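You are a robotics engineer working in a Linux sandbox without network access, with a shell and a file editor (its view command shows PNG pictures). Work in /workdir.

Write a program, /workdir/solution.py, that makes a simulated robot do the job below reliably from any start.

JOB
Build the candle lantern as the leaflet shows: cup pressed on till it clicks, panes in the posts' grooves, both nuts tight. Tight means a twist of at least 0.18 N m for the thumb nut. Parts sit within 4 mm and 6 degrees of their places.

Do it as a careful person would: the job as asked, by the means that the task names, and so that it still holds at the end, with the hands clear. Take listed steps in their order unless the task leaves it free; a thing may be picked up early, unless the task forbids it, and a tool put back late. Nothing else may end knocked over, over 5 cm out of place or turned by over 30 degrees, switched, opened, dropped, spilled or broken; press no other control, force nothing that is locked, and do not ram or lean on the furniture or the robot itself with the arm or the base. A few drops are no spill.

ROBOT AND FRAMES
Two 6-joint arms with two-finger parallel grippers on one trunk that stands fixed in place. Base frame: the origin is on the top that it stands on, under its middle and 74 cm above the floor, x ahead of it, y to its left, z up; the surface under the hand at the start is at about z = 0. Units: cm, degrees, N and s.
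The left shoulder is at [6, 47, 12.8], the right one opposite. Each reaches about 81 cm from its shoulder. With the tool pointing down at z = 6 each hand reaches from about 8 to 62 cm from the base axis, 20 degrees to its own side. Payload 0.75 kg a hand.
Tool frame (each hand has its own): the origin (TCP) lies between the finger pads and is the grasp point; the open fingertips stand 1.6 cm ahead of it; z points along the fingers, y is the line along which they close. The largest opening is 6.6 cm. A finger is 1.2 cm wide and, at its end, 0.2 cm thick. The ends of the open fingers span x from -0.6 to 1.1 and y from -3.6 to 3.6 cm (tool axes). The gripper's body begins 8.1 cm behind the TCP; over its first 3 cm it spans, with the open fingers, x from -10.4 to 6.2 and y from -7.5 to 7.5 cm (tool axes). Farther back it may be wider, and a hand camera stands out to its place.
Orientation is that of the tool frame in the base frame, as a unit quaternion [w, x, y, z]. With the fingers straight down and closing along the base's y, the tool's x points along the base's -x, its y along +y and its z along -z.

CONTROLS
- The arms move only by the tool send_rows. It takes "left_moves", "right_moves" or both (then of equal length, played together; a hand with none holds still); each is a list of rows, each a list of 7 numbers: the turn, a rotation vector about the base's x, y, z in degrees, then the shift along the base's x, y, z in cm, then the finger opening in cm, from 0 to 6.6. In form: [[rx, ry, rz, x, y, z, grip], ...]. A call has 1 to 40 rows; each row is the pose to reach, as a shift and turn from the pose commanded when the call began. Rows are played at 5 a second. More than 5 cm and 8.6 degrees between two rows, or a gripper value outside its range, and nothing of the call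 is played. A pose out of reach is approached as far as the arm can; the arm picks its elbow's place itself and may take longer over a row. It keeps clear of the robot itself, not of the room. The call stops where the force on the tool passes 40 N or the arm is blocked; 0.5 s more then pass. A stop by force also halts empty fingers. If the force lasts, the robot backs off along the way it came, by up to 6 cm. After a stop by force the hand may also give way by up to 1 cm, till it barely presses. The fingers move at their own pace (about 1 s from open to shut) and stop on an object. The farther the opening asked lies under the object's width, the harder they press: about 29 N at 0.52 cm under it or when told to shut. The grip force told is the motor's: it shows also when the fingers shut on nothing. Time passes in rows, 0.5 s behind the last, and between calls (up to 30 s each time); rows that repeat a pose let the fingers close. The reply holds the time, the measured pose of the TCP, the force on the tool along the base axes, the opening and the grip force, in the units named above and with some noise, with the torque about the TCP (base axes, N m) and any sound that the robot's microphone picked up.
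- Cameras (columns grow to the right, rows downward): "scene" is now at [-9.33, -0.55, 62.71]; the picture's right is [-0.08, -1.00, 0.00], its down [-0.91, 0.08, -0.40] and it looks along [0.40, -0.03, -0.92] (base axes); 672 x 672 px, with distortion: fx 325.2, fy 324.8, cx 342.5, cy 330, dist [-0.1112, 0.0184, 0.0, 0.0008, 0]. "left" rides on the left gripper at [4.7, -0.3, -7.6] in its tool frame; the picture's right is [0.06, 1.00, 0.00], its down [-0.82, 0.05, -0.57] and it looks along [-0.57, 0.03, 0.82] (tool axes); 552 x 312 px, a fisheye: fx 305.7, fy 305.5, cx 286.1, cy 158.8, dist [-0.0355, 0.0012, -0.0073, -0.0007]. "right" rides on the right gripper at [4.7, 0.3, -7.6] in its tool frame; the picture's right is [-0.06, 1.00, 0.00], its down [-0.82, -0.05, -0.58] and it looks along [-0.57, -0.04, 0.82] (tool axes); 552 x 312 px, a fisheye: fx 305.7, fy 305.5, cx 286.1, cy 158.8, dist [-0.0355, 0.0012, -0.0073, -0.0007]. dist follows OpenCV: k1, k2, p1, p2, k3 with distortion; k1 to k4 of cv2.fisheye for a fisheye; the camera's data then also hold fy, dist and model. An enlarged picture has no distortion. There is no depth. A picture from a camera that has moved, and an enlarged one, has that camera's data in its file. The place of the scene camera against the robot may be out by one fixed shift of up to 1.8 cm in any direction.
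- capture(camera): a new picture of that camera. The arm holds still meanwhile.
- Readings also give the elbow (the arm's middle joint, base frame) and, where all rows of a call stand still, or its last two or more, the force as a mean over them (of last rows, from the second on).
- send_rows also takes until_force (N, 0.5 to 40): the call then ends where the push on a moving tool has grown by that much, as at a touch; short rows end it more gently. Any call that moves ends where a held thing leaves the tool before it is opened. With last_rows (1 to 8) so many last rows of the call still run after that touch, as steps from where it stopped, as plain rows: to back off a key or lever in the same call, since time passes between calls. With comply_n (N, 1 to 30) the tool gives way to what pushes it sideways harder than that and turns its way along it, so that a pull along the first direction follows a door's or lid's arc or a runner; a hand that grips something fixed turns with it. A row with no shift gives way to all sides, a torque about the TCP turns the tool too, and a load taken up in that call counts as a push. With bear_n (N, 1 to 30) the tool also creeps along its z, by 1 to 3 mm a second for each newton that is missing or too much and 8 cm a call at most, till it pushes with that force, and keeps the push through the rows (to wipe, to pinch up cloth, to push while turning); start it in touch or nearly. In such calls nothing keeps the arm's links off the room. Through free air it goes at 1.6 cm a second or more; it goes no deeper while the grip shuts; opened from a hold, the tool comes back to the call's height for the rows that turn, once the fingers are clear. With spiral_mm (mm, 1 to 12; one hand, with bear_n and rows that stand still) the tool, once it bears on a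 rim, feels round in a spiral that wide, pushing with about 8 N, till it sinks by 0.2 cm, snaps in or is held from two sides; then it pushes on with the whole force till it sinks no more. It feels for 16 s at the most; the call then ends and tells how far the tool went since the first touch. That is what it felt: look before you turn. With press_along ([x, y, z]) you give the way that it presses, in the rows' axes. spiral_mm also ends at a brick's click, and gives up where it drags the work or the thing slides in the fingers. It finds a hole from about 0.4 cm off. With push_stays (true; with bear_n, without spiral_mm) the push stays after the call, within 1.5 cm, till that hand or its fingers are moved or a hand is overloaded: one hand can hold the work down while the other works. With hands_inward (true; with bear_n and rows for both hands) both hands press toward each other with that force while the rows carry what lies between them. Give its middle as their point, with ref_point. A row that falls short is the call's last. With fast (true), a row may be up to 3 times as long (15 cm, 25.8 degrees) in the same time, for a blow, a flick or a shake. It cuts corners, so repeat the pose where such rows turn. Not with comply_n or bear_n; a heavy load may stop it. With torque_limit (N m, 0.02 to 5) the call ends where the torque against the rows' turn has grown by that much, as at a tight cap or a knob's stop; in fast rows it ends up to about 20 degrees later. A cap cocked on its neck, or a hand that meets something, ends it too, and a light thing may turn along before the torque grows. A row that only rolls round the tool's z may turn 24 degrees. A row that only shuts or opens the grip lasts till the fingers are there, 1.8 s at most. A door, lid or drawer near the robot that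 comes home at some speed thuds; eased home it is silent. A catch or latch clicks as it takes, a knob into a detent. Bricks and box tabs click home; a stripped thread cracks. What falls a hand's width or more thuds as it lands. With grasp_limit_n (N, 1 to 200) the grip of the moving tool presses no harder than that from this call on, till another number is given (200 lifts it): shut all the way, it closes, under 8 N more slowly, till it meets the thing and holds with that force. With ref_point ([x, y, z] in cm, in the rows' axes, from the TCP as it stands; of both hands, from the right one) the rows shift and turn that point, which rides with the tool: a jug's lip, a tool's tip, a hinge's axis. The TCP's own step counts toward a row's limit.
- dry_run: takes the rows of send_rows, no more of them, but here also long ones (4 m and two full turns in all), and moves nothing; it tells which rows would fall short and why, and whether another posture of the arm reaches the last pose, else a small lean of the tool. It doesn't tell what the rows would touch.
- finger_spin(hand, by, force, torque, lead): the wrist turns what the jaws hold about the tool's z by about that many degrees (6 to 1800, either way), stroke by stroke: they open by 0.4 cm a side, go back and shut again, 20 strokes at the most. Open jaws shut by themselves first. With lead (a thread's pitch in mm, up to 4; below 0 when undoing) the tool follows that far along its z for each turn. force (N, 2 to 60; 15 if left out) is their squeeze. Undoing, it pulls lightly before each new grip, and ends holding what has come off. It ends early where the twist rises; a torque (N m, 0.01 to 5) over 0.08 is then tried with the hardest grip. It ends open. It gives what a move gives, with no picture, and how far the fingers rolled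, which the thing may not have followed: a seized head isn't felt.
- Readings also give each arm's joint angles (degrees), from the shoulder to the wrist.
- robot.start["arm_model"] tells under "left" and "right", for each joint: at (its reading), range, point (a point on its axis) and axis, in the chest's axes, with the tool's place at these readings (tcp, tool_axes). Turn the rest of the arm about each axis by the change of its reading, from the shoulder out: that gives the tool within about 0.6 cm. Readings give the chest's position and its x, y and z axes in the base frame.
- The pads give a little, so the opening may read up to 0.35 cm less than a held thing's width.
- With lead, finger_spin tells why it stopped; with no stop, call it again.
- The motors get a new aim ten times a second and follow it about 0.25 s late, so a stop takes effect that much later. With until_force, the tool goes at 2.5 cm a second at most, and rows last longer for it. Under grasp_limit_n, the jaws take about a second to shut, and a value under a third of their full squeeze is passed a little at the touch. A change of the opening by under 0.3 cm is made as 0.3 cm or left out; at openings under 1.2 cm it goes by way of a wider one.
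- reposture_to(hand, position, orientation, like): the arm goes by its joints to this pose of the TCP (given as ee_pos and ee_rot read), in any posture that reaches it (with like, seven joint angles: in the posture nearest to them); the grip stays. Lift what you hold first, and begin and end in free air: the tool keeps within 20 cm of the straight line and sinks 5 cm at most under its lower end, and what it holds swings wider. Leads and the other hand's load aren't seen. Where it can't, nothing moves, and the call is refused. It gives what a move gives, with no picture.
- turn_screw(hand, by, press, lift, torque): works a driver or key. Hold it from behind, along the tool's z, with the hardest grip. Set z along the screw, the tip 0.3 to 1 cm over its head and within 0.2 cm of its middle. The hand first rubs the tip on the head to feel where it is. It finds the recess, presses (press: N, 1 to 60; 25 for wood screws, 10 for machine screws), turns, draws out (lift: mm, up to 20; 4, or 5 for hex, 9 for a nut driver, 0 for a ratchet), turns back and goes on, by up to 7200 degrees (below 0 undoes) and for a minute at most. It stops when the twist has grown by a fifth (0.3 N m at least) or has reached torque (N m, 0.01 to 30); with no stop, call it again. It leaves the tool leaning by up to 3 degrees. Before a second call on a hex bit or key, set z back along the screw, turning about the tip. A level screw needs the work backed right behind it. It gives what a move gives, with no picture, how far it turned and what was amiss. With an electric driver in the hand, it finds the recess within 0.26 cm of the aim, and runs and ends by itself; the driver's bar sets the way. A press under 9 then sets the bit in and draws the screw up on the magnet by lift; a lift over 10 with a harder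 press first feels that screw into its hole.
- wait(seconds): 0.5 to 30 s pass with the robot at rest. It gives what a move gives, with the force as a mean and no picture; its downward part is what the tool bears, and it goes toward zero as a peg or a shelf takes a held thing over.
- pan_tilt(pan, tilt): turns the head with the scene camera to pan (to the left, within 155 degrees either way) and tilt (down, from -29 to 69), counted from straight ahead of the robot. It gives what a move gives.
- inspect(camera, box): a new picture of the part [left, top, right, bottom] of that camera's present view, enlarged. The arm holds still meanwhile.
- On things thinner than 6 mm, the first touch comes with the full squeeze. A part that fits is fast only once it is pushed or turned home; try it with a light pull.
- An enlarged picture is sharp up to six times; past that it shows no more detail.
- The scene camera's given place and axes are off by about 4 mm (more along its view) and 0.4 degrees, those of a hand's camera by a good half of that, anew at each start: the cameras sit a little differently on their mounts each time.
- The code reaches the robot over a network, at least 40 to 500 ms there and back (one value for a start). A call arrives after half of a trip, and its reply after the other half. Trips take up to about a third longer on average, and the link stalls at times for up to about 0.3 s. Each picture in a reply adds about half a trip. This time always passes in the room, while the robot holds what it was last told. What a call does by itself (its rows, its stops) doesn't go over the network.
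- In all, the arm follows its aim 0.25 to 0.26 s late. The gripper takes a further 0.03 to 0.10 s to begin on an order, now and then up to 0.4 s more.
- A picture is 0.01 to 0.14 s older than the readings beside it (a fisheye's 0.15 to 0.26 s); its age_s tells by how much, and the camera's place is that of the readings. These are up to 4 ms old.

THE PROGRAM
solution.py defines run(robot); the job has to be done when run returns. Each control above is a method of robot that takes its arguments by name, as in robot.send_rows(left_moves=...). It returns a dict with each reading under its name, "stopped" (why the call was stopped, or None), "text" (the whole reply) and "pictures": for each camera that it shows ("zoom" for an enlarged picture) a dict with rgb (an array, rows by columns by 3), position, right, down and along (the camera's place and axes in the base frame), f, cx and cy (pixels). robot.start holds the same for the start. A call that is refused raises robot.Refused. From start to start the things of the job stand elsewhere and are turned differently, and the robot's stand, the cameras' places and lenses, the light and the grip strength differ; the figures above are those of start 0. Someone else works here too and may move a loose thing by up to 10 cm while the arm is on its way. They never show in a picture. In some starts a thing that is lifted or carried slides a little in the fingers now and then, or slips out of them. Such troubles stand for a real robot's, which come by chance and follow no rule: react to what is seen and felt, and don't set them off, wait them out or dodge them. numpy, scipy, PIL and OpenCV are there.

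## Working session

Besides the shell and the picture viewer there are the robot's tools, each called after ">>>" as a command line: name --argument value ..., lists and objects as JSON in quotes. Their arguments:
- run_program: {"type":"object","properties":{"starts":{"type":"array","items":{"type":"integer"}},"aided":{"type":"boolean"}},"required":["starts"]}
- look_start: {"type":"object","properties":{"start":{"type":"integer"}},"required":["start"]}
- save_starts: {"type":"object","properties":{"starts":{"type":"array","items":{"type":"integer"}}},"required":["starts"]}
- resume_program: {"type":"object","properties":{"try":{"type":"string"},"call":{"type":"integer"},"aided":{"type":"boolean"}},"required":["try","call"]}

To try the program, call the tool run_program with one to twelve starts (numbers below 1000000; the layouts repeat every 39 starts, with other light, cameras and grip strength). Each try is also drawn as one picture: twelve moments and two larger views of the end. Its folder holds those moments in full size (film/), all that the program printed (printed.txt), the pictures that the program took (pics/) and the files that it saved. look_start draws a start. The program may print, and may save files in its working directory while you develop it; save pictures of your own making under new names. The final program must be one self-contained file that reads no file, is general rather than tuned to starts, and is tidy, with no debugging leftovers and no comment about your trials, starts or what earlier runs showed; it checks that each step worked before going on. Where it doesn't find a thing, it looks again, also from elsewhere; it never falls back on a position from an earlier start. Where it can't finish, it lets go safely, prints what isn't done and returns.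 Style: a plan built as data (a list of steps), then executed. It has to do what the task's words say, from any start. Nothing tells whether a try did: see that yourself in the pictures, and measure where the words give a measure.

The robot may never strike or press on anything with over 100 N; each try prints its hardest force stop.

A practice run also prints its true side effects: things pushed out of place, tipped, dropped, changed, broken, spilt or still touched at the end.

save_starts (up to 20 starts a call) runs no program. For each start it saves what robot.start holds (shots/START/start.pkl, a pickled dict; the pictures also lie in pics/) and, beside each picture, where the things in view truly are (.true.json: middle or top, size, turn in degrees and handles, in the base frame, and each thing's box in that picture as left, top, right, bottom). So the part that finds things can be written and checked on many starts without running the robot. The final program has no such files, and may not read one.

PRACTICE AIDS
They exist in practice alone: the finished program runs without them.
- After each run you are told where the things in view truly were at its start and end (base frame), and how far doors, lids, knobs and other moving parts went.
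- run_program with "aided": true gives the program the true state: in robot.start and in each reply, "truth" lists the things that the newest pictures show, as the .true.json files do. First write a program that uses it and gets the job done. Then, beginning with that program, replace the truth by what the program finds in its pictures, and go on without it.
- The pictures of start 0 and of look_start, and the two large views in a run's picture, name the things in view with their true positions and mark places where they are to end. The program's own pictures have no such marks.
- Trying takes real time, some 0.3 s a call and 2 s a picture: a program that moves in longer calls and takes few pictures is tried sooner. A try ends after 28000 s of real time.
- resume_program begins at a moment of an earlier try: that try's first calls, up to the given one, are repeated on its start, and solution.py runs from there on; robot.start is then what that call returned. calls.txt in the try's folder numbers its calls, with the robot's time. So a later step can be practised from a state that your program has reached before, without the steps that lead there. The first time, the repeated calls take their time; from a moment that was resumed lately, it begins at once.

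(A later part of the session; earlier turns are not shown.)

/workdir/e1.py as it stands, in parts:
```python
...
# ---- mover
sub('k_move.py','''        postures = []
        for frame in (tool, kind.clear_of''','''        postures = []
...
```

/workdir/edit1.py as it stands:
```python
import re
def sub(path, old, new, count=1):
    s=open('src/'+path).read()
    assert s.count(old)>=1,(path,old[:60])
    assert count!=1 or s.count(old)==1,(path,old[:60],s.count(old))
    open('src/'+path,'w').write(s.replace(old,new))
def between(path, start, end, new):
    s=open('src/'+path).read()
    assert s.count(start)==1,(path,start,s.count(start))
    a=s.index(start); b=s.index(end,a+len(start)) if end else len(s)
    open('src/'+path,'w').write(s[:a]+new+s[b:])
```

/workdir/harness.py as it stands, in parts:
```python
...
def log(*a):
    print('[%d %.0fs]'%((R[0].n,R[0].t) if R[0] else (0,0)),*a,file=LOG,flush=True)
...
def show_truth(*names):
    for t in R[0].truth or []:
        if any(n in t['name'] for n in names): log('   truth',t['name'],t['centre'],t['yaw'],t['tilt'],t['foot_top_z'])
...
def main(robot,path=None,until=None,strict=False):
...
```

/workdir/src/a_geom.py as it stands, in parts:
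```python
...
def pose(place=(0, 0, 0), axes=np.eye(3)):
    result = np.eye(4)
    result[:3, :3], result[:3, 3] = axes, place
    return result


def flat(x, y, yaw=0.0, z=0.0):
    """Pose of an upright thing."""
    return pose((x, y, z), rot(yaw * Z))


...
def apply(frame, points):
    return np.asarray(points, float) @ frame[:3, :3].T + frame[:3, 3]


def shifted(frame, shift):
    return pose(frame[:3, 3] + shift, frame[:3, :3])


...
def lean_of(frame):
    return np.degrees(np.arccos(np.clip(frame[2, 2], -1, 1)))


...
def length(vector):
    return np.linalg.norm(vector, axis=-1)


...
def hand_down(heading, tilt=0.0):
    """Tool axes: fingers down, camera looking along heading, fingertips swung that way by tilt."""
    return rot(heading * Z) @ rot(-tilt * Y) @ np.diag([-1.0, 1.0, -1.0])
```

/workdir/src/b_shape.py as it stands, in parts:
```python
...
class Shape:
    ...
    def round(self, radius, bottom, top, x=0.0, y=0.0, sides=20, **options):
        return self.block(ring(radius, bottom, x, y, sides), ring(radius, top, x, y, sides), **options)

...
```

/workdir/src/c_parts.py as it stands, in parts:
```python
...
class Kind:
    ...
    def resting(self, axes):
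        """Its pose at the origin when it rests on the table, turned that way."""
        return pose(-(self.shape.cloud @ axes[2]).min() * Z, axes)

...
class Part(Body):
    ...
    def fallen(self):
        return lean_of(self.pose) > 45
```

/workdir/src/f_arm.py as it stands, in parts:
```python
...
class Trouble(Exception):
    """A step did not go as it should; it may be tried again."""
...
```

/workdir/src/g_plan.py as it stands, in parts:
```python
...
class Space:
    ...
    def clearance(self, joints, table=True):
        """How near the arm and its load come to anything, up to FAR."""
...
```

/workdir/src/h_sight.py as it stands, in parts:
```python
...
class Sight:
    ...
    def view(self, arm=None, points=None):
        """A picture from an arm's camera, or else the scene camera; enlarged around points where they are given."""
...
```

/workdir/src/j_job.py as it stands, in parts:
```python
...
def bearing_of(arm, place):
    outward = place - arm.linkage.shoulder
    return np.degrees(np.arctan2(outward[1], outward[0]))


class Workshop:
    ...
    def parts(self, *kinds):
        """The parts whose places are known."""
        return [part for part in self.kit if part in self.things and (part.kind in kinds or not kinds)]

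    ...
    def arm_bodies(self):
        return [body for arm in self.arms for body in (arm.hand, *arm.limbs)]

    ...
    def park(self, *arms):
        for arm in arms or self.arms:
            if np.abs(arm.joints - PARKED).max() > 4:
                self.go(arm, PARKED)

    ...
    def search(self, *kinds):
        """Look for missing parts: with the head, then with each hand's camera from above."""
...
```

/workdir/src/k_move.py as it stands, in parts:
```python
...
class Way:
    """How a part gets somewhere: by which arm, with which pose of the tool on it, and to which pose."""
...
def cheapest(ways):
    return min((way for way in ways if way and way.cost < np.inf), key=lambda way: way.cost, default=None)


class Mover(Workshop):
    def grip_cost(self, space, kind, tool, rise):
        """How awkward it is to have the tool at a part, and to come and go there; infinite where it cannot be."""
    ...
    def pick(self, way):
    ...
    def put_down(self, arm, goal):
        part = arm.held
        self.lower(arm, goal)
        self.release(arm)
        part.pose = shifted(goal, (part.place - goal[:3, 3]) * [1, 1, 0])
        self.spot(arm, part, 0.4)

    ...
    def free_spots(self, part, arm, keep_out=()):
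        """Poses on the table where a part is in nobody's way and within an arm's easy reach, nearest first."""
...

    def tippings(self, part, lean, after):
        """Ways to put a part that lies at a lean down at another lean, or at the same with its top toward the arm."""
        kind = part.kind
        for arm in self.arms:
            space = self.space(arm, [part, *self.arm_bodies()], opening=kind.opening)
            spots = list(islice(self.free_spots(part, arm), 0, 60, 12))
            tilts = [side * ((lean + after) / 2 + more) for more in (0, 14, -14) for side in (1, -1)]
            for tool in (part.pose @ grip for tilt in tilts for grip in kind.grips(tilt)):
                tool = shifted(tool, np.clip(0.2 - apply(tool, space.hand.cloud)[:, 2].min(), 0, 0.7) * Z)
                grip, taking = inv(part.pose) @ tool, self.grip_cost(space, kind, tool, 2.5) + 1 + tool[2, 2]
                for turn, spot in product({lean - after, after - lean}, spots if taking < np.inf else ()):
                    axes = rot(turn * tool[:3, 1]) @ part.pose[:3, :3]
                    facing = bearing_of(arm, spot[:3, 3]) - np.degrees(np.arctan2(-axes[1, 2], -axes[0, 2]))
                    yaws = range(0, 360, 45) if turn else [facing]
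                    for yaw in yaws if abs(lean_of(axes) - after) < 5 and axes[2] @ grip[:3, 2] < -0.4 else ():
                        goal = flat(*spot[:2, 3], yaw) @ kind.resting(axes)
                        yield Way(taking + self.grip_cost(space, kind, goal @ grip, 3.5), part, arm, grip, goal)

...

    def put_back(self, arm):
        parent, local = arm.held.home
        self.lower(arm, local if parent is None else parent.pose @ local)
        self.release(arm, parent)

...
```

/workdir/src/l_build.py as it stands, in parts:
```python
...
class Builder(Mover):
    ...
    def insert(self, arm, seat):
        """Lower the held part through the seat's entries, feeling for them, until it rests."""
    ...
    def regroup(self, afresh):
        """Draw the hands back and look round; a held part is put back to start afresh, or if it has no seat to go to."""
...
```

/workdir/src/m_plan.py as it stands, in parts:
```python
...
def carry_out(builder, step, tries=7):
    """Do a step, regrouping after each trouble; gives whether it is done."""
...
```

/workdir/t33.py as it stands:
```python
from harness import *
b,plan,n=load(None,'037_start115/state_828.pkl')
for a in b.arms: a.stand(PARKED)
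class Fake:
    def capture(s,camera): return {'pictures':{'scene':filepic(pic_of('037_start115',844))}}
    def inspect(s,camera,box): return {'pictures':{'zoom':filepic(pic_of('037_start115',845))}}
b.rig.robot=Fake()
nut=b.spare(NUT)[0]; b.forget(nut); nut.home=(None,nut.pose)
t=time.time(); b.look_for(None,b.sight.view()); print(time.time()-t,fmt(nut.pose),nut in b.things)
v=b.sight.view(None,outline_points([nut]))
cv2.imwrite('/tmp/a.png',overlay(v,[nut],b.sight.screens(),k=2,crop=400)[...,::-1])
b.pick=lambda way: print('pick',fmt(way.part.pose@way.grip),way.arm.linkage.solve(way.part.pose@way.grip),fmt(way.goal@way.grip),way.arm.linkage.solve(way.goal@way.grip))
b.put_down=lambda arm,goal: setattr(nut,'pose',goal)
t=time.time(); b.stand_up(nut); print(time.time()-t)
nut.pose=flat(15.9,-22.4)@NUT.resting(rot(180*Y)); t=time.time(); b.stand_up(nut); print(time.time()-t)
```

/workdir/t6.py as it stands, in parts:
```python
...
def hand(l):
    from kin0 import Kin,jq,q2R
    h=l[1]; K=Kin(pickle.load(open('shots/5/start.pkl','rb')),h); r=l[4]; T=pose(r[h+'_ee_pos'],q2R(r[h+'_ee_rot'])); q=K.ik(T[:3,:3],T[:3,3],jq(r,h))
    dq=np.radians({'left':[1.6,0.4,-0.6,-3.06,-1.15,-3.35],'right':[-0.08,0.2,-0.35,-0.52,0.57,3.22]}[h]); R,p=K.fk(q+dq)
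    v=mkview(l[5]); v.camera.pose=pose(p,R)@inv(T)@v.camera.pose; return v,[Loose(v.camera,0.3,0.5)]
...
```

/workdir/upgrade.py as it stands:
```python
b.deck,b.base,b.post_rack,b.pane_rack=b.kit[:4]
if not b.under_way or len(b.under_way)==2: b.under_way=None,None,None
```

```bash
cd /workdir; python3 - <<'E'
from edit1 import *
between('k_move.py','    def tippings(self','    def put_back','''    def tipping_grips(self, space, part, frame, lean, after):
        """The grips on a part at a pose that suit a turn from one lean to another, each with its cost."""
        tilts = [side * ((lean + after) / 2 + more) for more in (0, 14, -14) for side in (1, -1)]
        for tool in (frame @ grip for tilt in tilts for grip in part.kind.grips(tilt)):
            if abs(tool[2, 1]) < 0.1:
                tool = shifted(tool, np.clip(0.2 - apply(tool, space.hand.cloud)[:, 2].min(), 0, 0.7) * Z)
                cost = self.grip_cost(space, part.kind, tool, 2.5) + 1 + tool[2, 2]
                if cost < np.inf:
                    yield cost, inv(frame) @ tool

    def tippings(self, arm, part, lean, after):
        """Ways for an arm to take a part that lies at a lean, and to put it down at another."""
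        space = self.space(arm, [part, *self.arm_bodies()], opening=part.kind.opening)
        spots = list(islice(self.free_spots(part, arm), 0, 100, 20))
        grips = sorted(self.tipping_grips(space, part, part.pose, lean, after), key=lambda item: item[0])
        for (taking, grip), turn in product(grips[:6], {lean - after, after - lean}):
            axes = part.pose[:3, :3] @ rot(turn * grip[:3, 1])
            if abs(lean_of(axes) - after) < 5 and axes[2] @ grip[:3, 2] < -0.4:
                for spot, yaw in product(spots, range(0, 360, 45)):
                    goal = flat(*spot[:2, 3], yaw) @ part.kind.resting(axes)
                    cost = taking + self.grip_cost(space, part.kind, goal @ grip, 3.5)
                    if after and cost < 6:
                        onward = self.tipping_grips(space, part, goal, after, max(after - 90, 0))
                        cost += next(onward, [6])[0]
                    yield Way(cost + 6 * (after == lean) + 6 * (cost >= 6), part, arm, grip, goal)

    def stand_up(self, part):
        """Right a fallen part: it is gripped aslant and put down slanting the other way, if need be after a turn."""
        for _ in range(4):
            lower, lean = min(pairwise(part.kind.leans), key=lambda pair: abs(pair[1] - lean_of(part.pose)))
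            way = cheapest(way for arm in self.arms for after in (lower, lean) for way in self.tippings(arm, part, lean, after))
            if not way:
                break
            log('STAND', part.name, way.arm.side, round(way.cost, 1), lean, lean_of(way.goal).round(), part.place, way.goal[:3, 3])
            self.pick(way)
            self.put_down(way.arm, way.goal)
            if not part.fallen():
                return
        raise Trouble(f"there is no way to stand the {part.name} up")

''')
E
python3 t33.py | tail -11
```

```text
pick (15.66 -22.36 2.14 y93.6 l166.0) [ 66.48  -8.32 145.32   9.47  28.18 137.  ] (32.47 -40.41 2.14 y-41.4 l166.0) [  25.25   -4.61  140.99  -23.34   37.02 -104.04]
[0 0s] STAND nut right 2.2 90 0.0 [ 32.   -40.     1.28] [ 36. -44.   0.]
pick (33.35 -41.19 1.97 y138.6 l149.0) [ -1.03  14.22 121.26  17.74  67.29  22.96] (36.45 -43.49 1.80 y48.6 l121.0) [ 22.62  36.97  98.   -25.84  97.33 155.72]
5.222994327545166
[0 0s] STAND nut right 4.8 180 90.0 [ 15.9 -22.4   1.6] [ 26.   -28.     1.27]
pick (16.51 -22.75 1.71 y150.0 l149.0) [ 46.67   4.37 137.49  35.94  50.16  42.88] (26.05 -27.91 1.98 y60.0 l121.0) [ 51.57  36.75  98.23 -10.76 100.68 167.84]
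[0 0s] STAND nut right 8.2 90 90.0 [ 26.   -28.     1.27] [ 32.   -42.     1.27]
pick (25.21 -29.36 2.13 y60.0 l166.0) [ 41.52 -10.29 147.3    5.66  27.05 148.65] (33.52 -41.59 2.13 y-165.0 l166.0) [ 12.73   7.84 124.64  -3.49  58.58  -7.88]
[0 0s] STAND nut right 1.9 90 0.0 [ 32.   -42.     1.27] [ 46. -46.   0.]
pick (33.74 -41.53 1.96 y-165.0 l149.0) [ 13.12  19.36 112.87  -3.92  75.82  -7.31] (46.59 -46.34 1.80 y-30.0 l121.0) [  -7.55   55.     60.72   18.48  116.41 -162.87]
19.352266311645508
```

```bash
cd /workdir; python3 - <<'E'
from edit1 import *
sub('k_move.py','onward = self.tipping_grips(space, part, goal, after, max(after - 90, 0))','onward = self.tipping_grips(space, part, goal, after, max(k for k in part.kind.leans if k < after))')
E
cp solution.py sol_dev.py; cat > solution.py <<'E'
import sys; sys.path.insert(0,'/workdir')
def run(robot):
    import harness as H, os, numpy as np
    from harness import NUT,CANDLE,CUP,HOOD,Z,Y,shifted,pose,rot,cheapest,log
    H.cv2.setNumThreads(1)
    b=H.main(robot,until='press the cup')
    log('cwd',os.getcwd())
    rng=np.random.default_rng(int(abs(robot.start['left_ee_pos'][0])*1000))
    for kind in (NUT,[CANDLE,CUP,HOOD,CANDLE][rng.integers(4)]):
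        way=cheapest(b.way(p,p.pose,8) for p in b.parts(kind))
        if not way: log('no way',kind.name); continue
        b.pick(way); arm=way.arm
        spot=next(s for s in b.free_spots(way.part,arm) if H.length((s[:3,3]-arm.linkage.shoulder)[:2])>30)
        for tilt in rng.permutation([60,-60])*(1.2 if kind is not CANDLE else 0.5):
            tools=[pose(spot[:3,3]+h*Z,H.hand_down(H.bearing_of(arm,spot[:3,3])+hd,tilt)) for h in (7,9) for hd in (90,-90,0)]
            js=[j for j in map(arm.linkage.solve,tools) if b.space(arm).clearance(j)>1.2]
            if js: break
        if js: b.go(arm,js[0])
        b.rig.grip([arm],5.0); b.rig.robot.wait(seconds=1.5); b.rig.grip([arm],0.0)
        log('DROPPED',kind.name)
        b.regroup(False)
        H.show_truth(kind.name)
        log('found',[(p.name,H.fmt(p.pose)) for p in b.parts(kind)])
        for attempt in range(3):
            try:
                b.search()
                for part in filter(H.Part.fallen,b.parts()): b.stand_up(part)
                break
            except H.Trouble as e: log('PRINT',e); b.regroup(True)
        b.park(); b.sight.view(); H.show_truth(kind.name)
    plan=H.LAST['plan']
    for step in plan[4:6]: print(step[0],H.carry_out(b,step,3))
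E
```

```text
(no output)
```

>>> run_program --starts '[90,91,96,82,104,100]' --aided true

```text
start 90: the program crashed; ended at 204 s after 107 calls; force stops 0; side effects: none; picture: runs/038_start90/film.png
truly, at the start (base frame, cm): lantern base middle [45.1, 6.5, 9.5], turned 92.0 degrees; beeswax candle middle [31.2, 6.3, 3.5], turned 87.0 degrees; corner post middle [47.5, 45.4, 8.5], turned -90.0 degrees; glass pane middle [45.5, -9.4, 7.0], turned 0.0 degrees; corner post middle [47.5, 39.8, 8.5], turned 0.0 degrees; glass pane middle [45.5, -14.4, 7.0], turned 0.0 degrees; corner post middle [47.5, 34.2, 8.5], turned -90.0 degrees; glass pane middle [45.5, -19.6, 7.0], turned 0.0 degrees; corner post middle [47.5, 28.6, 8.5], turned 180.0 degrees; glass pane middle [45.5, -24.4, 7.0], turned 0.0 degrees; top frame middle [32.8, 35.4, 0.8], turned 81.0 degrees; copper hood middle [26.6, -1.8, 2.8], turned -171.0 degrees; strap handle middle [54.6, -21.1, 3.8], turned -95.0 degrees; candle cup middle [30.5, 17.9, 1.7], turned -3.0 degrees; thumb nut middle [32.5, -26.1, 0.8], turned -161.0 degrees; thumb nut middle [16.2, -24.7, 0.8], turned 143.0 degrees
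truly, at the end (base frame, cm): lantern base middle [45.1, 6.5, 9.5], turned 92.0 degrees; beeswax candle middle [31.2, 6.3, 3.5], turned 87.0 degrees; corner post middle [47.5, 45.4, 8.5], turned -90.0 degrees; glass pane middle [45.5, -9.4, 7.0], turned 0.0 degrees; corner post middle [47.5, 39.8, 8.5], turned 0.0 degrees; glass pane middle [45.5, -14.4, 7.0], turned 0.0 degrees; corner post middle [47.5, 34.2, 8.5], turned -90.0 degrees; glass pane middle [45.5, -19.6, 7.0], turned 0.0 degrees; corner post middle [47.5, 28.6, 8.5], turned 180.0 degrees; glass pane middle [45.5, -24.4, 7.0], turned 0.0 degrees; top frame middle [32.8, 35.4, 0.8], turned 81.0 degrees; copper hood middle [26.6, -1.8, 2.8], turned -171.0 degrees; strap handle middle [54.6, -21.1, 3.8], turned -95.0 degrees; candle cup middle [21.5, 21.5, 1.7], turned -7.0 degrees; thumb nut middle [32.5, -26.1, 0.8], turned -161.0 degrees; thumb nut middle [40.4, -38.0, 0.8], turned -107.0 degrees
Traceback (most recent call last):
  File "solution.py", line 12, in run
    b.pick(way); arm=way.arm
    ~~~~~~^^^^^
  File "/workdir/src/k_move.py", line 103, in pick
    self.spot(arm, part, 0.15)
    ~~~~~~~~~^^^^^^^^^^^^^^^^^
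  File "/workdir/src/k_move.py", line 84, in spot
    raise Trouble(f"the {part.name} is not where it was")
dev.Trouble: the cup is not where it was

start 91: the program ran to its end; ended at 387 s after 217 calls; force stops 0; side effects: none; picture: runs/038_start91/film.png
truly, at the start (base frame, cm): lantern base middle [42.0, 5.3, 9.5], turned 59.0 degrees; beeswax candle middle [38.1, 34.1, 3.5], turned 36.0 degrees; corner post middle [42.5, 45.4, 8.5], turned -90.0 degrees; glass pane middle [40.5, -9.4, 7.0], turned 0.0 degrees; corner post middle [42.5, 39.8, 8.5], turned 0.0 degrees; glass pane middle [40.5, -14.4, 7.0], turned 0.0 degrees; corner post middle [42.5, 34.2, 8.5], turned -90.0 degrees; glass pane middle [40.5, -19.6, 7.0], turned 0.0 degrees; corner post middle [42.5, 28.6, 8.5], turned 180.0 degrees; glass pane middle [40.5, -24.4, 7.0], turned 0.0 degrees; top frame middle [24.3, 42.7, 0.8], turned 87.0 degrees; copper hood middle [10.3, -11.0, 2.8], turned -142.0 degrees; strap handle middle [26.4, -31.6, 3.8], turned 1.0 degrees; candle cup middle [25.7, -2.2, 1.7], turned -93.0 degrees; thumb nut middle [19.6, 4.4, 0.8], turned -51.0 degrees; thumb nut middle [31.0, -19.9, 0.8], turned 89.0 degrees
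truly, at the end (base frame, cm): lantern base middle [32.6, 12.7, 9.5], turned 91.0 degrees; beeswax candle middle [32.7, 12.7, 7.1], turned 22.0 degrees; corner post middle [42.5, 45.4, 8.5], turned -90.0 degrees; glass pane middle [40.5, -9.4, 7.0], turned 0.0 degrees; corner post middle [42.5, 39.8, 8.5], turned 0.0 degrees; glass pane middle [40.5, -14.4, 7.0], turned 0.0 degrees; corner post middle [42.5, 34.2, 8.5], turned -90.0 degrees; glass pane middle [40.5, -19.6, 7.0], turned 0.0 degrees; corner post middle [42.5, 28.6, 8.5], turned 180.0 degrees; glass pane middle [40.5, -24.4, 7.0], turned 0.0 degrees; top frame middle [24.3, 42.7, 0.8], turned 87.0 degrees; copper hood middle [36.5, -34.1, 3.0], turned -109.0 degrees; strap handle middle [26.2, -31.3, 3.8], turned 2.0 degrees; candle cup middle [32.6, 12.7, 3.9], turned -80.0 degrees; thumb nut middle [18.2, 10.4, 0.8], turned 47.0 degrees; thumb nut middle [31.0, -19.9, 0.8], turned 89.0 degrees
press the cup on True
put the candle in True

start 96: the program ran to its end; ended at 488 s after 305 calls; force stops 0; side effects: none; picture: runs/038_start96/film.png
truly, at the start (base frame, cm): lantern base middle [43.2, 4.8, 9.5], turned -13.0 degrees; beeswax candle middle [21.4, 0.6, 3.5], turned 129.0 degrees; corner post middle [47.5, 35.4, 8.5], turned -90.0 degrees; glass pane middle [45.5, -19.4, 7.0], turned 0.0 degrees; corner post middle [47.5, 29.8, 8.5], turned 0.0 degrees; glass pane middle [45.5, -24.4, 7.0], turned 0.0 degrees; corner post middle [47.5, 24.2, 8.5], turned -90.0 degrees; glass pane middle [45.5, -29.6, 7.0], turned 0.0 degrees; corner post middle [47.5, 18.6, 8.5], turned 180.0 degrees; glass pane middle [45.5, -34.4, 7.0], turned 0.0 degrees; top frame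 middle [20.8, 27.6, 0.8], turned 133.0 degrees; copper hood middle [41.9, -46.9, 2.8], turned 175.0 degrees; strap handle middle [26.2, -29.7, 3.8], turned 112.0 degrees; candle cup middle [50.2, -9.6, 1.7], turned 41.0 degrees; thumb nut middle [14.7, 2.1, 0.8], turned 159.0 degrees; thumb nut middle [29.3, -43.9, 0.8], turned 179.0 degrees
truly, at the end (base frame, cm): lantern base middle [20.0, 4.9, 9.5], turned -15.0 degrees; beeswax candle middle [20.0, 4.9, 7.1], turned 144.0 degrees; corner post middle [47.5, 35.4, 8.5], turned -90.0 degrees; glass pane middle [45.5, -19.4, 7.0], turned 0.0 degrees; corner post middle [47.5, 29.8, 8.5], turned 0.0 degrees; glass pane middle [45.5, -24.4, 7.0], turned 0.0 degrees; corner post middle [47.5, 24.2, 8.5], turned -90.0 degrees; glass pane middle [45.5, -29.6, 7.0], turned 0.0 degrees; corner post middle [47.5, 18.6, 8.5], turned 180.0 degrees; glass pane middle [45.5, -34.4, 7.0], turned 0.0 degrees; top frame middle [20.8, 27.6, 0.8], turned 133.0 degrees; copper hood middle [40.8, -43.8, 2.8], turned -39.0 degrees; strap handle middle [26.2, -29.7, 3.8], turned 112.0 degrees; candle cup middle [20.0, 4.9, 3.9], turned 115.0 degrees; thumb nut middle [8.7, 12.3, 1.1], turned 38.0 degrees; thumb nut middle [29.3, -43.9, 0.8], turned 179.0 degrees
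press the cup on True
put the candle in True

start 82: the program ran to its end; ended at 544 s after 308 calls; force stops 0; side effects: none; picture: runs/038_start82/film.png
truly, at the start (base frame, cm): lantern base middle [38.7, 10.0, 9.5], turned -90.0 degrees; beeswax candle middle [15.6, 2.0, 3.5], turned 65.0 degrees; corner post middle [47.5, 45.4, 8.5], turned -90.0 degrees; glass pane middle [45.5, -9.4, 7.0], turned 0.0 degrees; corner post middle [47.5, 39.8, 8.5], turned 0.0 degrees; glass pane middle [45.5, -14.4, 7.0], turned 0.0 degrees; corner post middle [47.5, 34.2, 8.5], turned -90.0 degrees; glass pane middle [45.5, -19.6, 7.0], turned 0.0 degrees; corner post middle [47.5, 28.6, 8.5], turned 180.0 degrees; glass pane middle [45.5, -24.4, 7.0], turned 0.0 degrees; top frame middle [24.0, 32.5, 0.8], turned -82.0 degrees; copper hood middle [15.5, -34.1, 2.8], turned -116.0 degrees; strap handle middle [36.9, -2.7, 3.8], turned 0.0 degrees; candle cup middle [32.5, -9.2, 1.7], turned -95.0 degrees; thumb nut middle [28.1, 17.6, 0.8], turned -47.0 degrees; thumb nut middle [26.1, -17.5, 0.8], turned 49.0 degrees
truly, at the end (base frame, cm): lantern base middle [16.3, 4.8, 9.5], turned -89.0 degrees; beeswax candle middle [16.3, 4.9, 7.1], turned 173.0 degrees; corner post middle [47.5, 45.4, 8.5], turned -90.0 degrees; glass pane middle [45.5, -9.4, 7.0], turned 0.0 degrees; corner post middle [47.5, 39.8, 8.5], turned 0.0 degrees; glass pane middle [45.5, -14.4, 7.0], turned 0.0 degrees; corner post middle [47.5, 34.2, 8.5], turned -90.0 degrees; glass pane middle [45.5, -19.6, 7.0], turned 0.0 degrees; corner post middle [47.5, 28.6, 8.5], turned 180.0 degrees; glass pane middle [45.5, -24.4, 7.0], turned 0.0 degrees; top frame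 middle [24.0, 32.5, 0.8], turned -82.0 degrees; copper hood middle [15.5, -34.1, 2.8], turned -116.0 degrees; strap handle middle [28.6, -25.8, 3.8], turned 90.0 degrees; candle cup middle [16.3, 4.8, 3.9], turned -78.0 degrees; thumb nut middle [28.1, 17.6, 0.8], turned -47.0 degrees; thumb nut middle [38.5, -37.9, 0.8], turned 120.0 degrees
press the cup on True
put the candle in True

start 104: the program ran to its end; ended at 417 s after 246 calls; force stops 0; side effects: none; picture: runs/038_start104/film.png
truly, at the start (base frame, cm): lantern base middle [40.7, 8.5, 9.5], turned -86.0 degrees; beeswax candle middle [20.6, 16.8, 3.5], turned 34.0 degrees; corner post middle [47.5, 45.4, 8.5], turned -90.0 degrees; glass pane middle [45.5, -9.4, 7.0], turned 0.0 degrees; corner post middle [47.5, 39.8, 8.5], turned 0.0 degrees; glass pane middle [45.5, -14.4, 7.0], turned 0.0 degrees; corner post middle [47.5, 34.2, 8.5], turned -90.0 degrees; glass pane middle [45.5, -19.6, 7.0], turned 0.0 degrees; corner post middle [47.5, 28.6, 8.5], turned 180.0 degrees; glass pane middle [45.5, -24.4, 7.0], turned 0.0 degrees; top frame middle [33.5, 48.3, 0.8], turned 13.0 degrees; copper hood middle [30.9, -22.1, 2.8], turned 83.0 degrees; strap handle middle [48.6, -32.5, 3.8], turned -156.0 degrees; candle cup middle [37.3, 25.4, 1.7], turned -113.0 degrees; thumb nut middle [52.8, 6.5, 0.8], turned -91.0 degrees; thumb nut middle [29.5, 11.9, 0.8], turned 159.0 degrees
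truly, at the end (base frame, cm): lantern base middle [40.6, 8.6, 9.5], turned -86.0 degrees; beeswax candle middle [40.5, 8.5, 7.1], turned 53.0 degrees; corner post middle [47.5, 45.4, 8.5], turned -90.0 degrees; glass pane middle [45.5, -9.4, 7.0], turned 0.0 degrees; corner post middle [47.5, 39.8, 8.5], turned 0.0 degrees; glass pane middle [45.5, -14.4, 7.0], turned 0.0 degrees; corner post middle [47.5, 34.2, 8.5], turned -90.0 degrees; glass pane middle [45.5, -19.6, 7.0], turned 0.0 degrees; corner post middle [47.5, 28.6, 8.5], turned 180.0 degrees; glass pane middle [45.5, -24.4, 7.0], turned 0.0 degrees; top frame middle [33.5, 48.3, 0.8], turned 13.0 degrees; copper hood middle [30.9, -22.1, 2.8], turned 83.0 degrees; strap handle middle [48.6, -32.5, 3.8], turned -156.0 degrees; candle cup middle [40.6, 8.6, 3.9], turned -33.0 degrees; thumb nut middle [52.8, 6.5, 0.8], turned -91.0 degrees; thumb nut middle [41.6, -44.1, 0.8], turned -7.0 degrees
press the cup on True
put the candle in True

start 100: the program ran to its end; ended at 430 s after 237 calls; force stops 0; side effects: none; picture: runs/038_start100/film.png
truly, at the start (base frame, cm): lantern base middle [28.5, 6.0, 9.5], turned -87.0 degrees; beeswax candle middle [27.7, -8.8, 3.5], turned -34.0 degrees; corner post middle [32.5, 40.4, 8.5], turned -90.0 degrees; glass pane middle [30.5, -14.4, 7.0], turned 0.0 degrees; corner post middle [32.5, 34.8, 8.5], turned 0.0 degrees; glass pane middle [30.5, -19.4, 7.0], turned 0.0 degrees; corner post middle [32.5, 29.2, 8.5], turned -90.0 degrees; glass pane middle [30.5, -24.6, 7.0], turned 0.0 degrees; corner post middle [32.5, 23.6, 8.5], turned 180.0 degrees; glass pane middle [30.5, -29.4, 7.0], turned 0.0 degrees; top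 frame middle [-0.5, 26.4, 0.8], turned -46.0 degrees; copper hood middle [4.9, -19.1, 2.8], turned 89.0 degrees; strap handle middle [13.4, -30.6, 3.8], turned 174.0 degrees; candle cup middle [15.0, -17.1, 1.7], turned -34.0 degrees; thumb nut middle [17.4, -6.1, 0.8], turned -22.0 degrees; thumb nut middle [15.9, 9.3, 0.8], turned 138.0 degrees
truly, at the end (base frame, cm): lantern base middle [28.4, 5.5, 9.5], turned -87.0 degrees; beeswax candle middle [28.4, 5.5, 7.1], turned 88.0 degrees; corner post middle [32.5, 40.4, 8.5], turned -90.0 degrees; glass pane middle [30.5, -14.4, 7.0], turned 0.0 degrees; corner post middle [32.5, 34.8, 8.5], turned 0.0 degrees; glass pane middle [30.5, -19.4, 7.0], turned 0.0 degrees; corner post middle [32.5, 29.2, 8.5], turned -90.0 degrees; glass pane middle [30.5, -24.6, 7.0], turned 0.0 degrees; corner post middle [32.5, 23.6, 8.5], turned 180.0 degrees; glass pane middle [30.5, -29.4, 7.0], turned 0.0 degrees; top frame middle [-0.5, 26.4, 0.8], turned -46.0 degrees; copper hood middle [41.2, -13.8, 3.6], turned 137.0 degrees; strap handle middle [13.4, -30.6, 3.8], turned 174.0 degrees; candle cup middle [28.4, 5.5, 3.9], turned -41.0 degrees; thumb nut middle [44.4, -39.8, 0.8], turned 151.0 degrees; thumb nut middle [15.9, 9.3, 0.8], turned 138.0 degrees
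press the cup on: a move was cut short
press the cup on True
put the candle in True
```

```bash
cd /workdir; ls; ls runs | tail -20; cat solution.py | head -120
```

```text
__pycache__
cal5.pkl
cal5left.pkl
cal5right.pkl
dev.py
dry.py
dry_1.txt
dry_2.txt
dry_a.txt
dry_b.txt
dryall.sh
e1.py
edit1.py
explib.py
harness.py
kin0.py
layouts.json
mont.py
o1.txt
o2.txt
ov.py
parfit.py
pics
plot.py
runs
shots
sol_dev.py
solution.py
src
src_bak1
src_bak2
src_old
start0
t1.py
t10.py
t11.py
t12.py
t13.py
t14.py
t15.py
t16.py
t17.py
t18.py
t19.py
t2.py
t20.py
t21.py
t22.py
t23.py
t24.py
t25.py
t26.py
t27.py
t28.py
t29.py
t3.py
t30.py
t31.py
t32.py
t33.py
t4.py
t5.py
t6.py
t7.py
t8.py
t9.py
tab.py
upgrade.py
035_start44
036_start44
037_start100
037_start104
037_start111
037_start115
037_start80
037_start81
037_start82
037_start85
037_start90
037_start91
037_start96
037_start98
038_start100
038_start104
038_start82
038_start90
038_start91
038_start96
import sys; sys.path.insert(0,'/workdir')
def run(robot):
    import harness as H, os, numpy as np
    from harness import NUT,CANDLE,CUP,HOOD,Z,Y,shifted,pose,rot,cheapest,log
    H.cv2.setNumThreads(1)
    b=H.main(robot,until='press the cup')
    log('cwd',os.getcwd())
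    rng=np.random.default_rng(int(abs(robot.start['left_ee_pos'][0])*1000))
    for kind in (NUT,[CANDLE,CUP,HOOD,CANDLE][rng.integers(4)]):
        way=cheapest(b.way(p,p.pose,8) for p in b.parts(kind))
        if not way: log('no way',kind.name); continue
        b.pick(way); arm=way.arm
        spot=next(s for s in b.free_spots(way.part,arm) if H.length((s[:3,3]-arm.linkage.shoulder)[:2])>30)
        for tilt in rng.permutation([60,-60])*(1.2 if kind is not CANDLE else 0.5):
            tools=[pose(spot[:3,3]+h*Z,H.hand_down(H.bearing_of(arm,spot[:3,3])+hd,tilt)) for h in (7,9) for hd in (90,-90,0)]
            js=[j for j in map(arm.linkage.solve,tools) if b.space(arm).clearance(j)>1.2]
            if js: break
        if js: b.go(arm,js[0])
        b.rig.grip([arm],5.0); b.rig.robot.wait(seconds=1.5); b.rig.grip([arm],0.0)
        log('DROPPED',kind.name)
        b.regroup(False)
        H.show_truth(kind.name)
        log('found',[(p.name,H.fmt(p.pose)) for p in b.parts(kind)])
        for attempt in range(3):
            try:
                b.search()
                for part in filter(H.Part.fallen,b.parts()): b.stand_up(part)
                break
            except H.Trouble as e: log('PRINT',e); b.regroup(True)
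        b.park(); b.sight.view(); H.show_truth(kind.name)
    plan=H.LAST['plan']
    for step in plan[4:6]: print(step[0],H.carry_out(b,step,3))
```

```bash
cd /workdir; wc -l src/*.py; cat sol_dev.py; cat harness.py
```

```text
    78 src/a_geom.py
   155 src/b_shape.py
   204 src/c_parts.py
   326 src/d_view.py
   145 src/e_kin.py
   200 src/f_arm.py
   110 src/g_plan.py
   174 src/h_sight.py
   146 src/j_job.py
   387 src/k_move.py
   440 src/l_build.py
    62 src/m_plan.py
  2427 total
import sys; sys.path.insert(0,'/workdir')
def run(robot):
    import harness as H
    H.cv2.setNumThreads(1)
    b=H.main(robot,until='check the lantern')
    nuts=[s for s in H.LAST['seats'].values() if s.swing]
    if len(nuts)==2 and H.LAST.get('until'):
        for seat in nuts:
            arm,span=b.reach_nut(seat); b.wind_up(arm,seat); H.log('VERIFY',b.twist(arm,span,0.18))
        print('finished',H.carry_out(b,H.LAST['plan'][-1],2))
"""dev only: logging, checkpoints, truth"""
from dev import *
import dev,os,traceback
LOG=open('log.txt','w') if not os.getcwd().rstrip('/').endswith('workdir') else sys.stdout
class Counted:
    def __init__(s,robot,n=0): s.__dict__.update(r=robot,n=n,truth=None,last=None,t=0,pic=None)
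    def __getattr__(s,k):
        a=getattr(s.r,k)
        if k in('start','Refused'): return a
        def f(**kw):
            s.__dict__['n']+=1; r=a(**kw); s.__dict__['last']=r
            if r.get('truth'):
                s.__dict__['truth']=r['truth']
                if k in('capture','inspect'): print(json.dumps([s.n,[(t['name'],t['centre'],t['yaw'],t['tilt'],t['foot_top_z']) for t in r['truth']]]),file=open('truth.txt','a'))
            if 't' in r: s.__dict__['t']=r['t']
            if 'left_grip_width' in r: print(s.n,r['t'],k,len(kw.get('left_moves') or kw.get('right_moves') or []),*[x for a in('left','right') if a+'_moves' in kw for x in(a[0],r[a+'_ee_pos'],r[a+'_grip_width'],r[a+'_grip_force'],r[a+'_ft_force'],r[a+'_moment'],kw[a+'_moves'][-1][-1])],int(time.time()),file=open('raw.txt','a'))
            if r.get('stopped'): log('STOPPED',r['stopped'])
            extra=[l for l in r['text'].split('\n') if not l.startswith(('t:','left_','right_','chest','head pan','left joints allow','right joints allow','taken','truth'))] if k not in('capture','inspect') else []
            if extra: log('EXTRA',extra,[k for k in r if not k.startswith(('left_','right_','chest','head')) and k not in('t','text','pictures','stopped','truth')])
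            return r
        return f
R=[None]; LAST={}
def log(*a):
    print('[%d %.0fs]'%((R[0].n,R[0].t) if R[0] else (0,0)),*a,file=LOG,flush=True)
dev.log=log
def fmt(T): return '(%.2f %.2f %.2f y%.1f l%.1f)'%(*T[:3,3],yaw_of(T),lean_of(T))
_measure=Sight.measure
def measure(self,arm,views,bodies,loose,*a,**k):
    t=time.process_time(); h0=arm.hand.pose if arm else None; fits=[]
    _undo=Loose.undo; shots=[]
    def draw():
        if not shots: shots.append([overlay(v,bodies,self.screens()) for v in views])
    def undo(s): draw(); _undo(s)
    _q=Fit.quality
    def q(s,b=None): fits[:]=[s]; return _q(s,b)
    Loose.undo=undo; Fit.quality=q
    try: f=_measure(self,arm,views,bodies,loose,*a,**k)
    finally: Loose.undo=_undo; Fit.quality=_q
    draw(); os.makedirs('ov',exist_ok=True); mont(shots[0],len(views),'ov/%04d.jpg'%R[0].n)
    log('look',arm.side[0] if arm else '-','OK' if f else 'FAIL',' '.join('%s %.2f/%d'%(b.name[:6],fits[0].quality(b),fits[0].seen[b]) for b in bodies[:4]),'| hand',offset(arm.hand.pose,h0) if arm else '',
        *['| %s %s'%(l.body.name,offset(l.frame(),(l.first if l.body.parent is None else l.body.parent.pose@l.first)@l.pivot)) for l in loose[:2]],'%.1fs'%(time.process_time()-t))
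    return f
Sight.measure=measure
def wrap_robot(robot,n=0): R[0]=Counted(robot,n); return R[0]
KINDS={k.name:k for k in list(globals().values()) if isinstance(k,Kind)}
class Pk(pickle.Pickler):
    def persistent_id(s,o):
        if isinstance(o,Kind): return ('kind',o.name)
        if isinstance(o,Counted): return ('robot','')
        if isinstance(o,Shape):
            for k in KINDS.values():
                if k.shape is o: return ('shape',k.name)
        if isinstance(o,Seat): return ('seat',o.name)
def seats_of(plan):
    out={}
    for step in plan:
        for a in step[2:]:
            for s in a if isinstance(a,list) else [a]:
                if isinstance(s,Seat): out[s.name]=s
    return out
def save(b,plan,number,tag=''):
    with open('state_%d.pkl'%R[0].n,'wb') as f: Pk(f).dump((b,{n:(s.part,s.turn) for n,s in seats_of(plan).items()},plan[number][0],R[0].n))
    log('=====',plan[number][0],tag,'cpu %.0f'%time.process_time(),'rss',__import__('resource').getrusage(0).ru_maxrss//1024,time.strftime('%H:%M'))
def load(robot,path):
    plan=make_plan(); seats=seats_of(plan); c=wrap_robot(robot) if robot else None
    class Up(pickle.Unpickler):
        def persistent_load(s,p): return {'kind':lambda:KINDS[p[1]],'shape':lambda:KINDS[p[1]].shape,'robot':lambda:c,'seat':lambda:seats[p[1]]}[p[0]]()
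    b,st,name,n=Up(open('/workdir/runs/'+path,'rb')).load()
    for k,(part,turn) in st.items(): seats[k].part,seats[k].turn=part,turn
    if robot:
        c.__dict__['n']=n
        for a in b.arms:
            if a.side+'_ee_pos' in robot.start: assert np.abs(a.linkage.read(robot.start,a.side)-a.joints).max()<1,'wrong call'
    if os.path.exists('/workdir/upgrade.py'): exec(open('/workdir/upgrade.py').read(),{**globals(),'b':b,'plan':plan})
    return b,plan,[s[0] for s in plan].index(name)
def show_truth(*names):
    for t in R[0].truth or []:
        if any(n in t['name'] for n in names): log('   truth',t['name'],t['centre'],t['yaw'],t['tilt'],t['foot_top_z'])
_nudge=Rig.nudge
VERBOSE=[0]
def nudge(self,arm,goal,point,shift):
    b=apply(arm.hand.pose,point); _nudge(self,arm,goal,point,shift); a=apply(arm.hand.pose,point)
    if VERBOSE[0]: log('   nudge',shift,'gone',a-b,'miss',apply(goal,point)-a,offset(goal,arm.hand.pose)[3:],'F',arm.force)
Rig.nudge=nudge
def _print(*a): log('PRINT',*a); print(*a)
dev.print=_print
def main(robot,path=None,until=None,strict=False):
    if path: b,plan,first=load(robot,path)
    else: b,plan,first=Builder(wrap_robot(robot)),make_plan(),0
    for number,step in list(enumerate(plan))[first:]:
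        save(b,plan,number)
        LAST.update(seats=seats_of(plan),plan=plan)
        if until and step[0].startswith(until): LAST['until']=1; return b
        if step[0]=='press the cup on':
            for p in b.parts(): log('   map',p.name,fmt(p.pose))
        try: ok=carry_out(b,step,*([1] if strict else []))
        except Exception: log(traceback.format_exc()); raise
        if not ok:
            if not strict: carry_out(b,("let go",Builder.give_up),2)
            print('not done:',step[0]); return b
    log('BUILT'); print('built in %.0f s'%R[0].t); return b
NAMES={'lantern base':BASE,'beeswax candle':CANDLE,'corner post':CORNER_POST,'glass pane':GLASS,'top frame':TOP_FRAME,'copper hood':HOOD,'strap handle':STRAP,'candle cup':CUP,'thumb nut':NUT}
```

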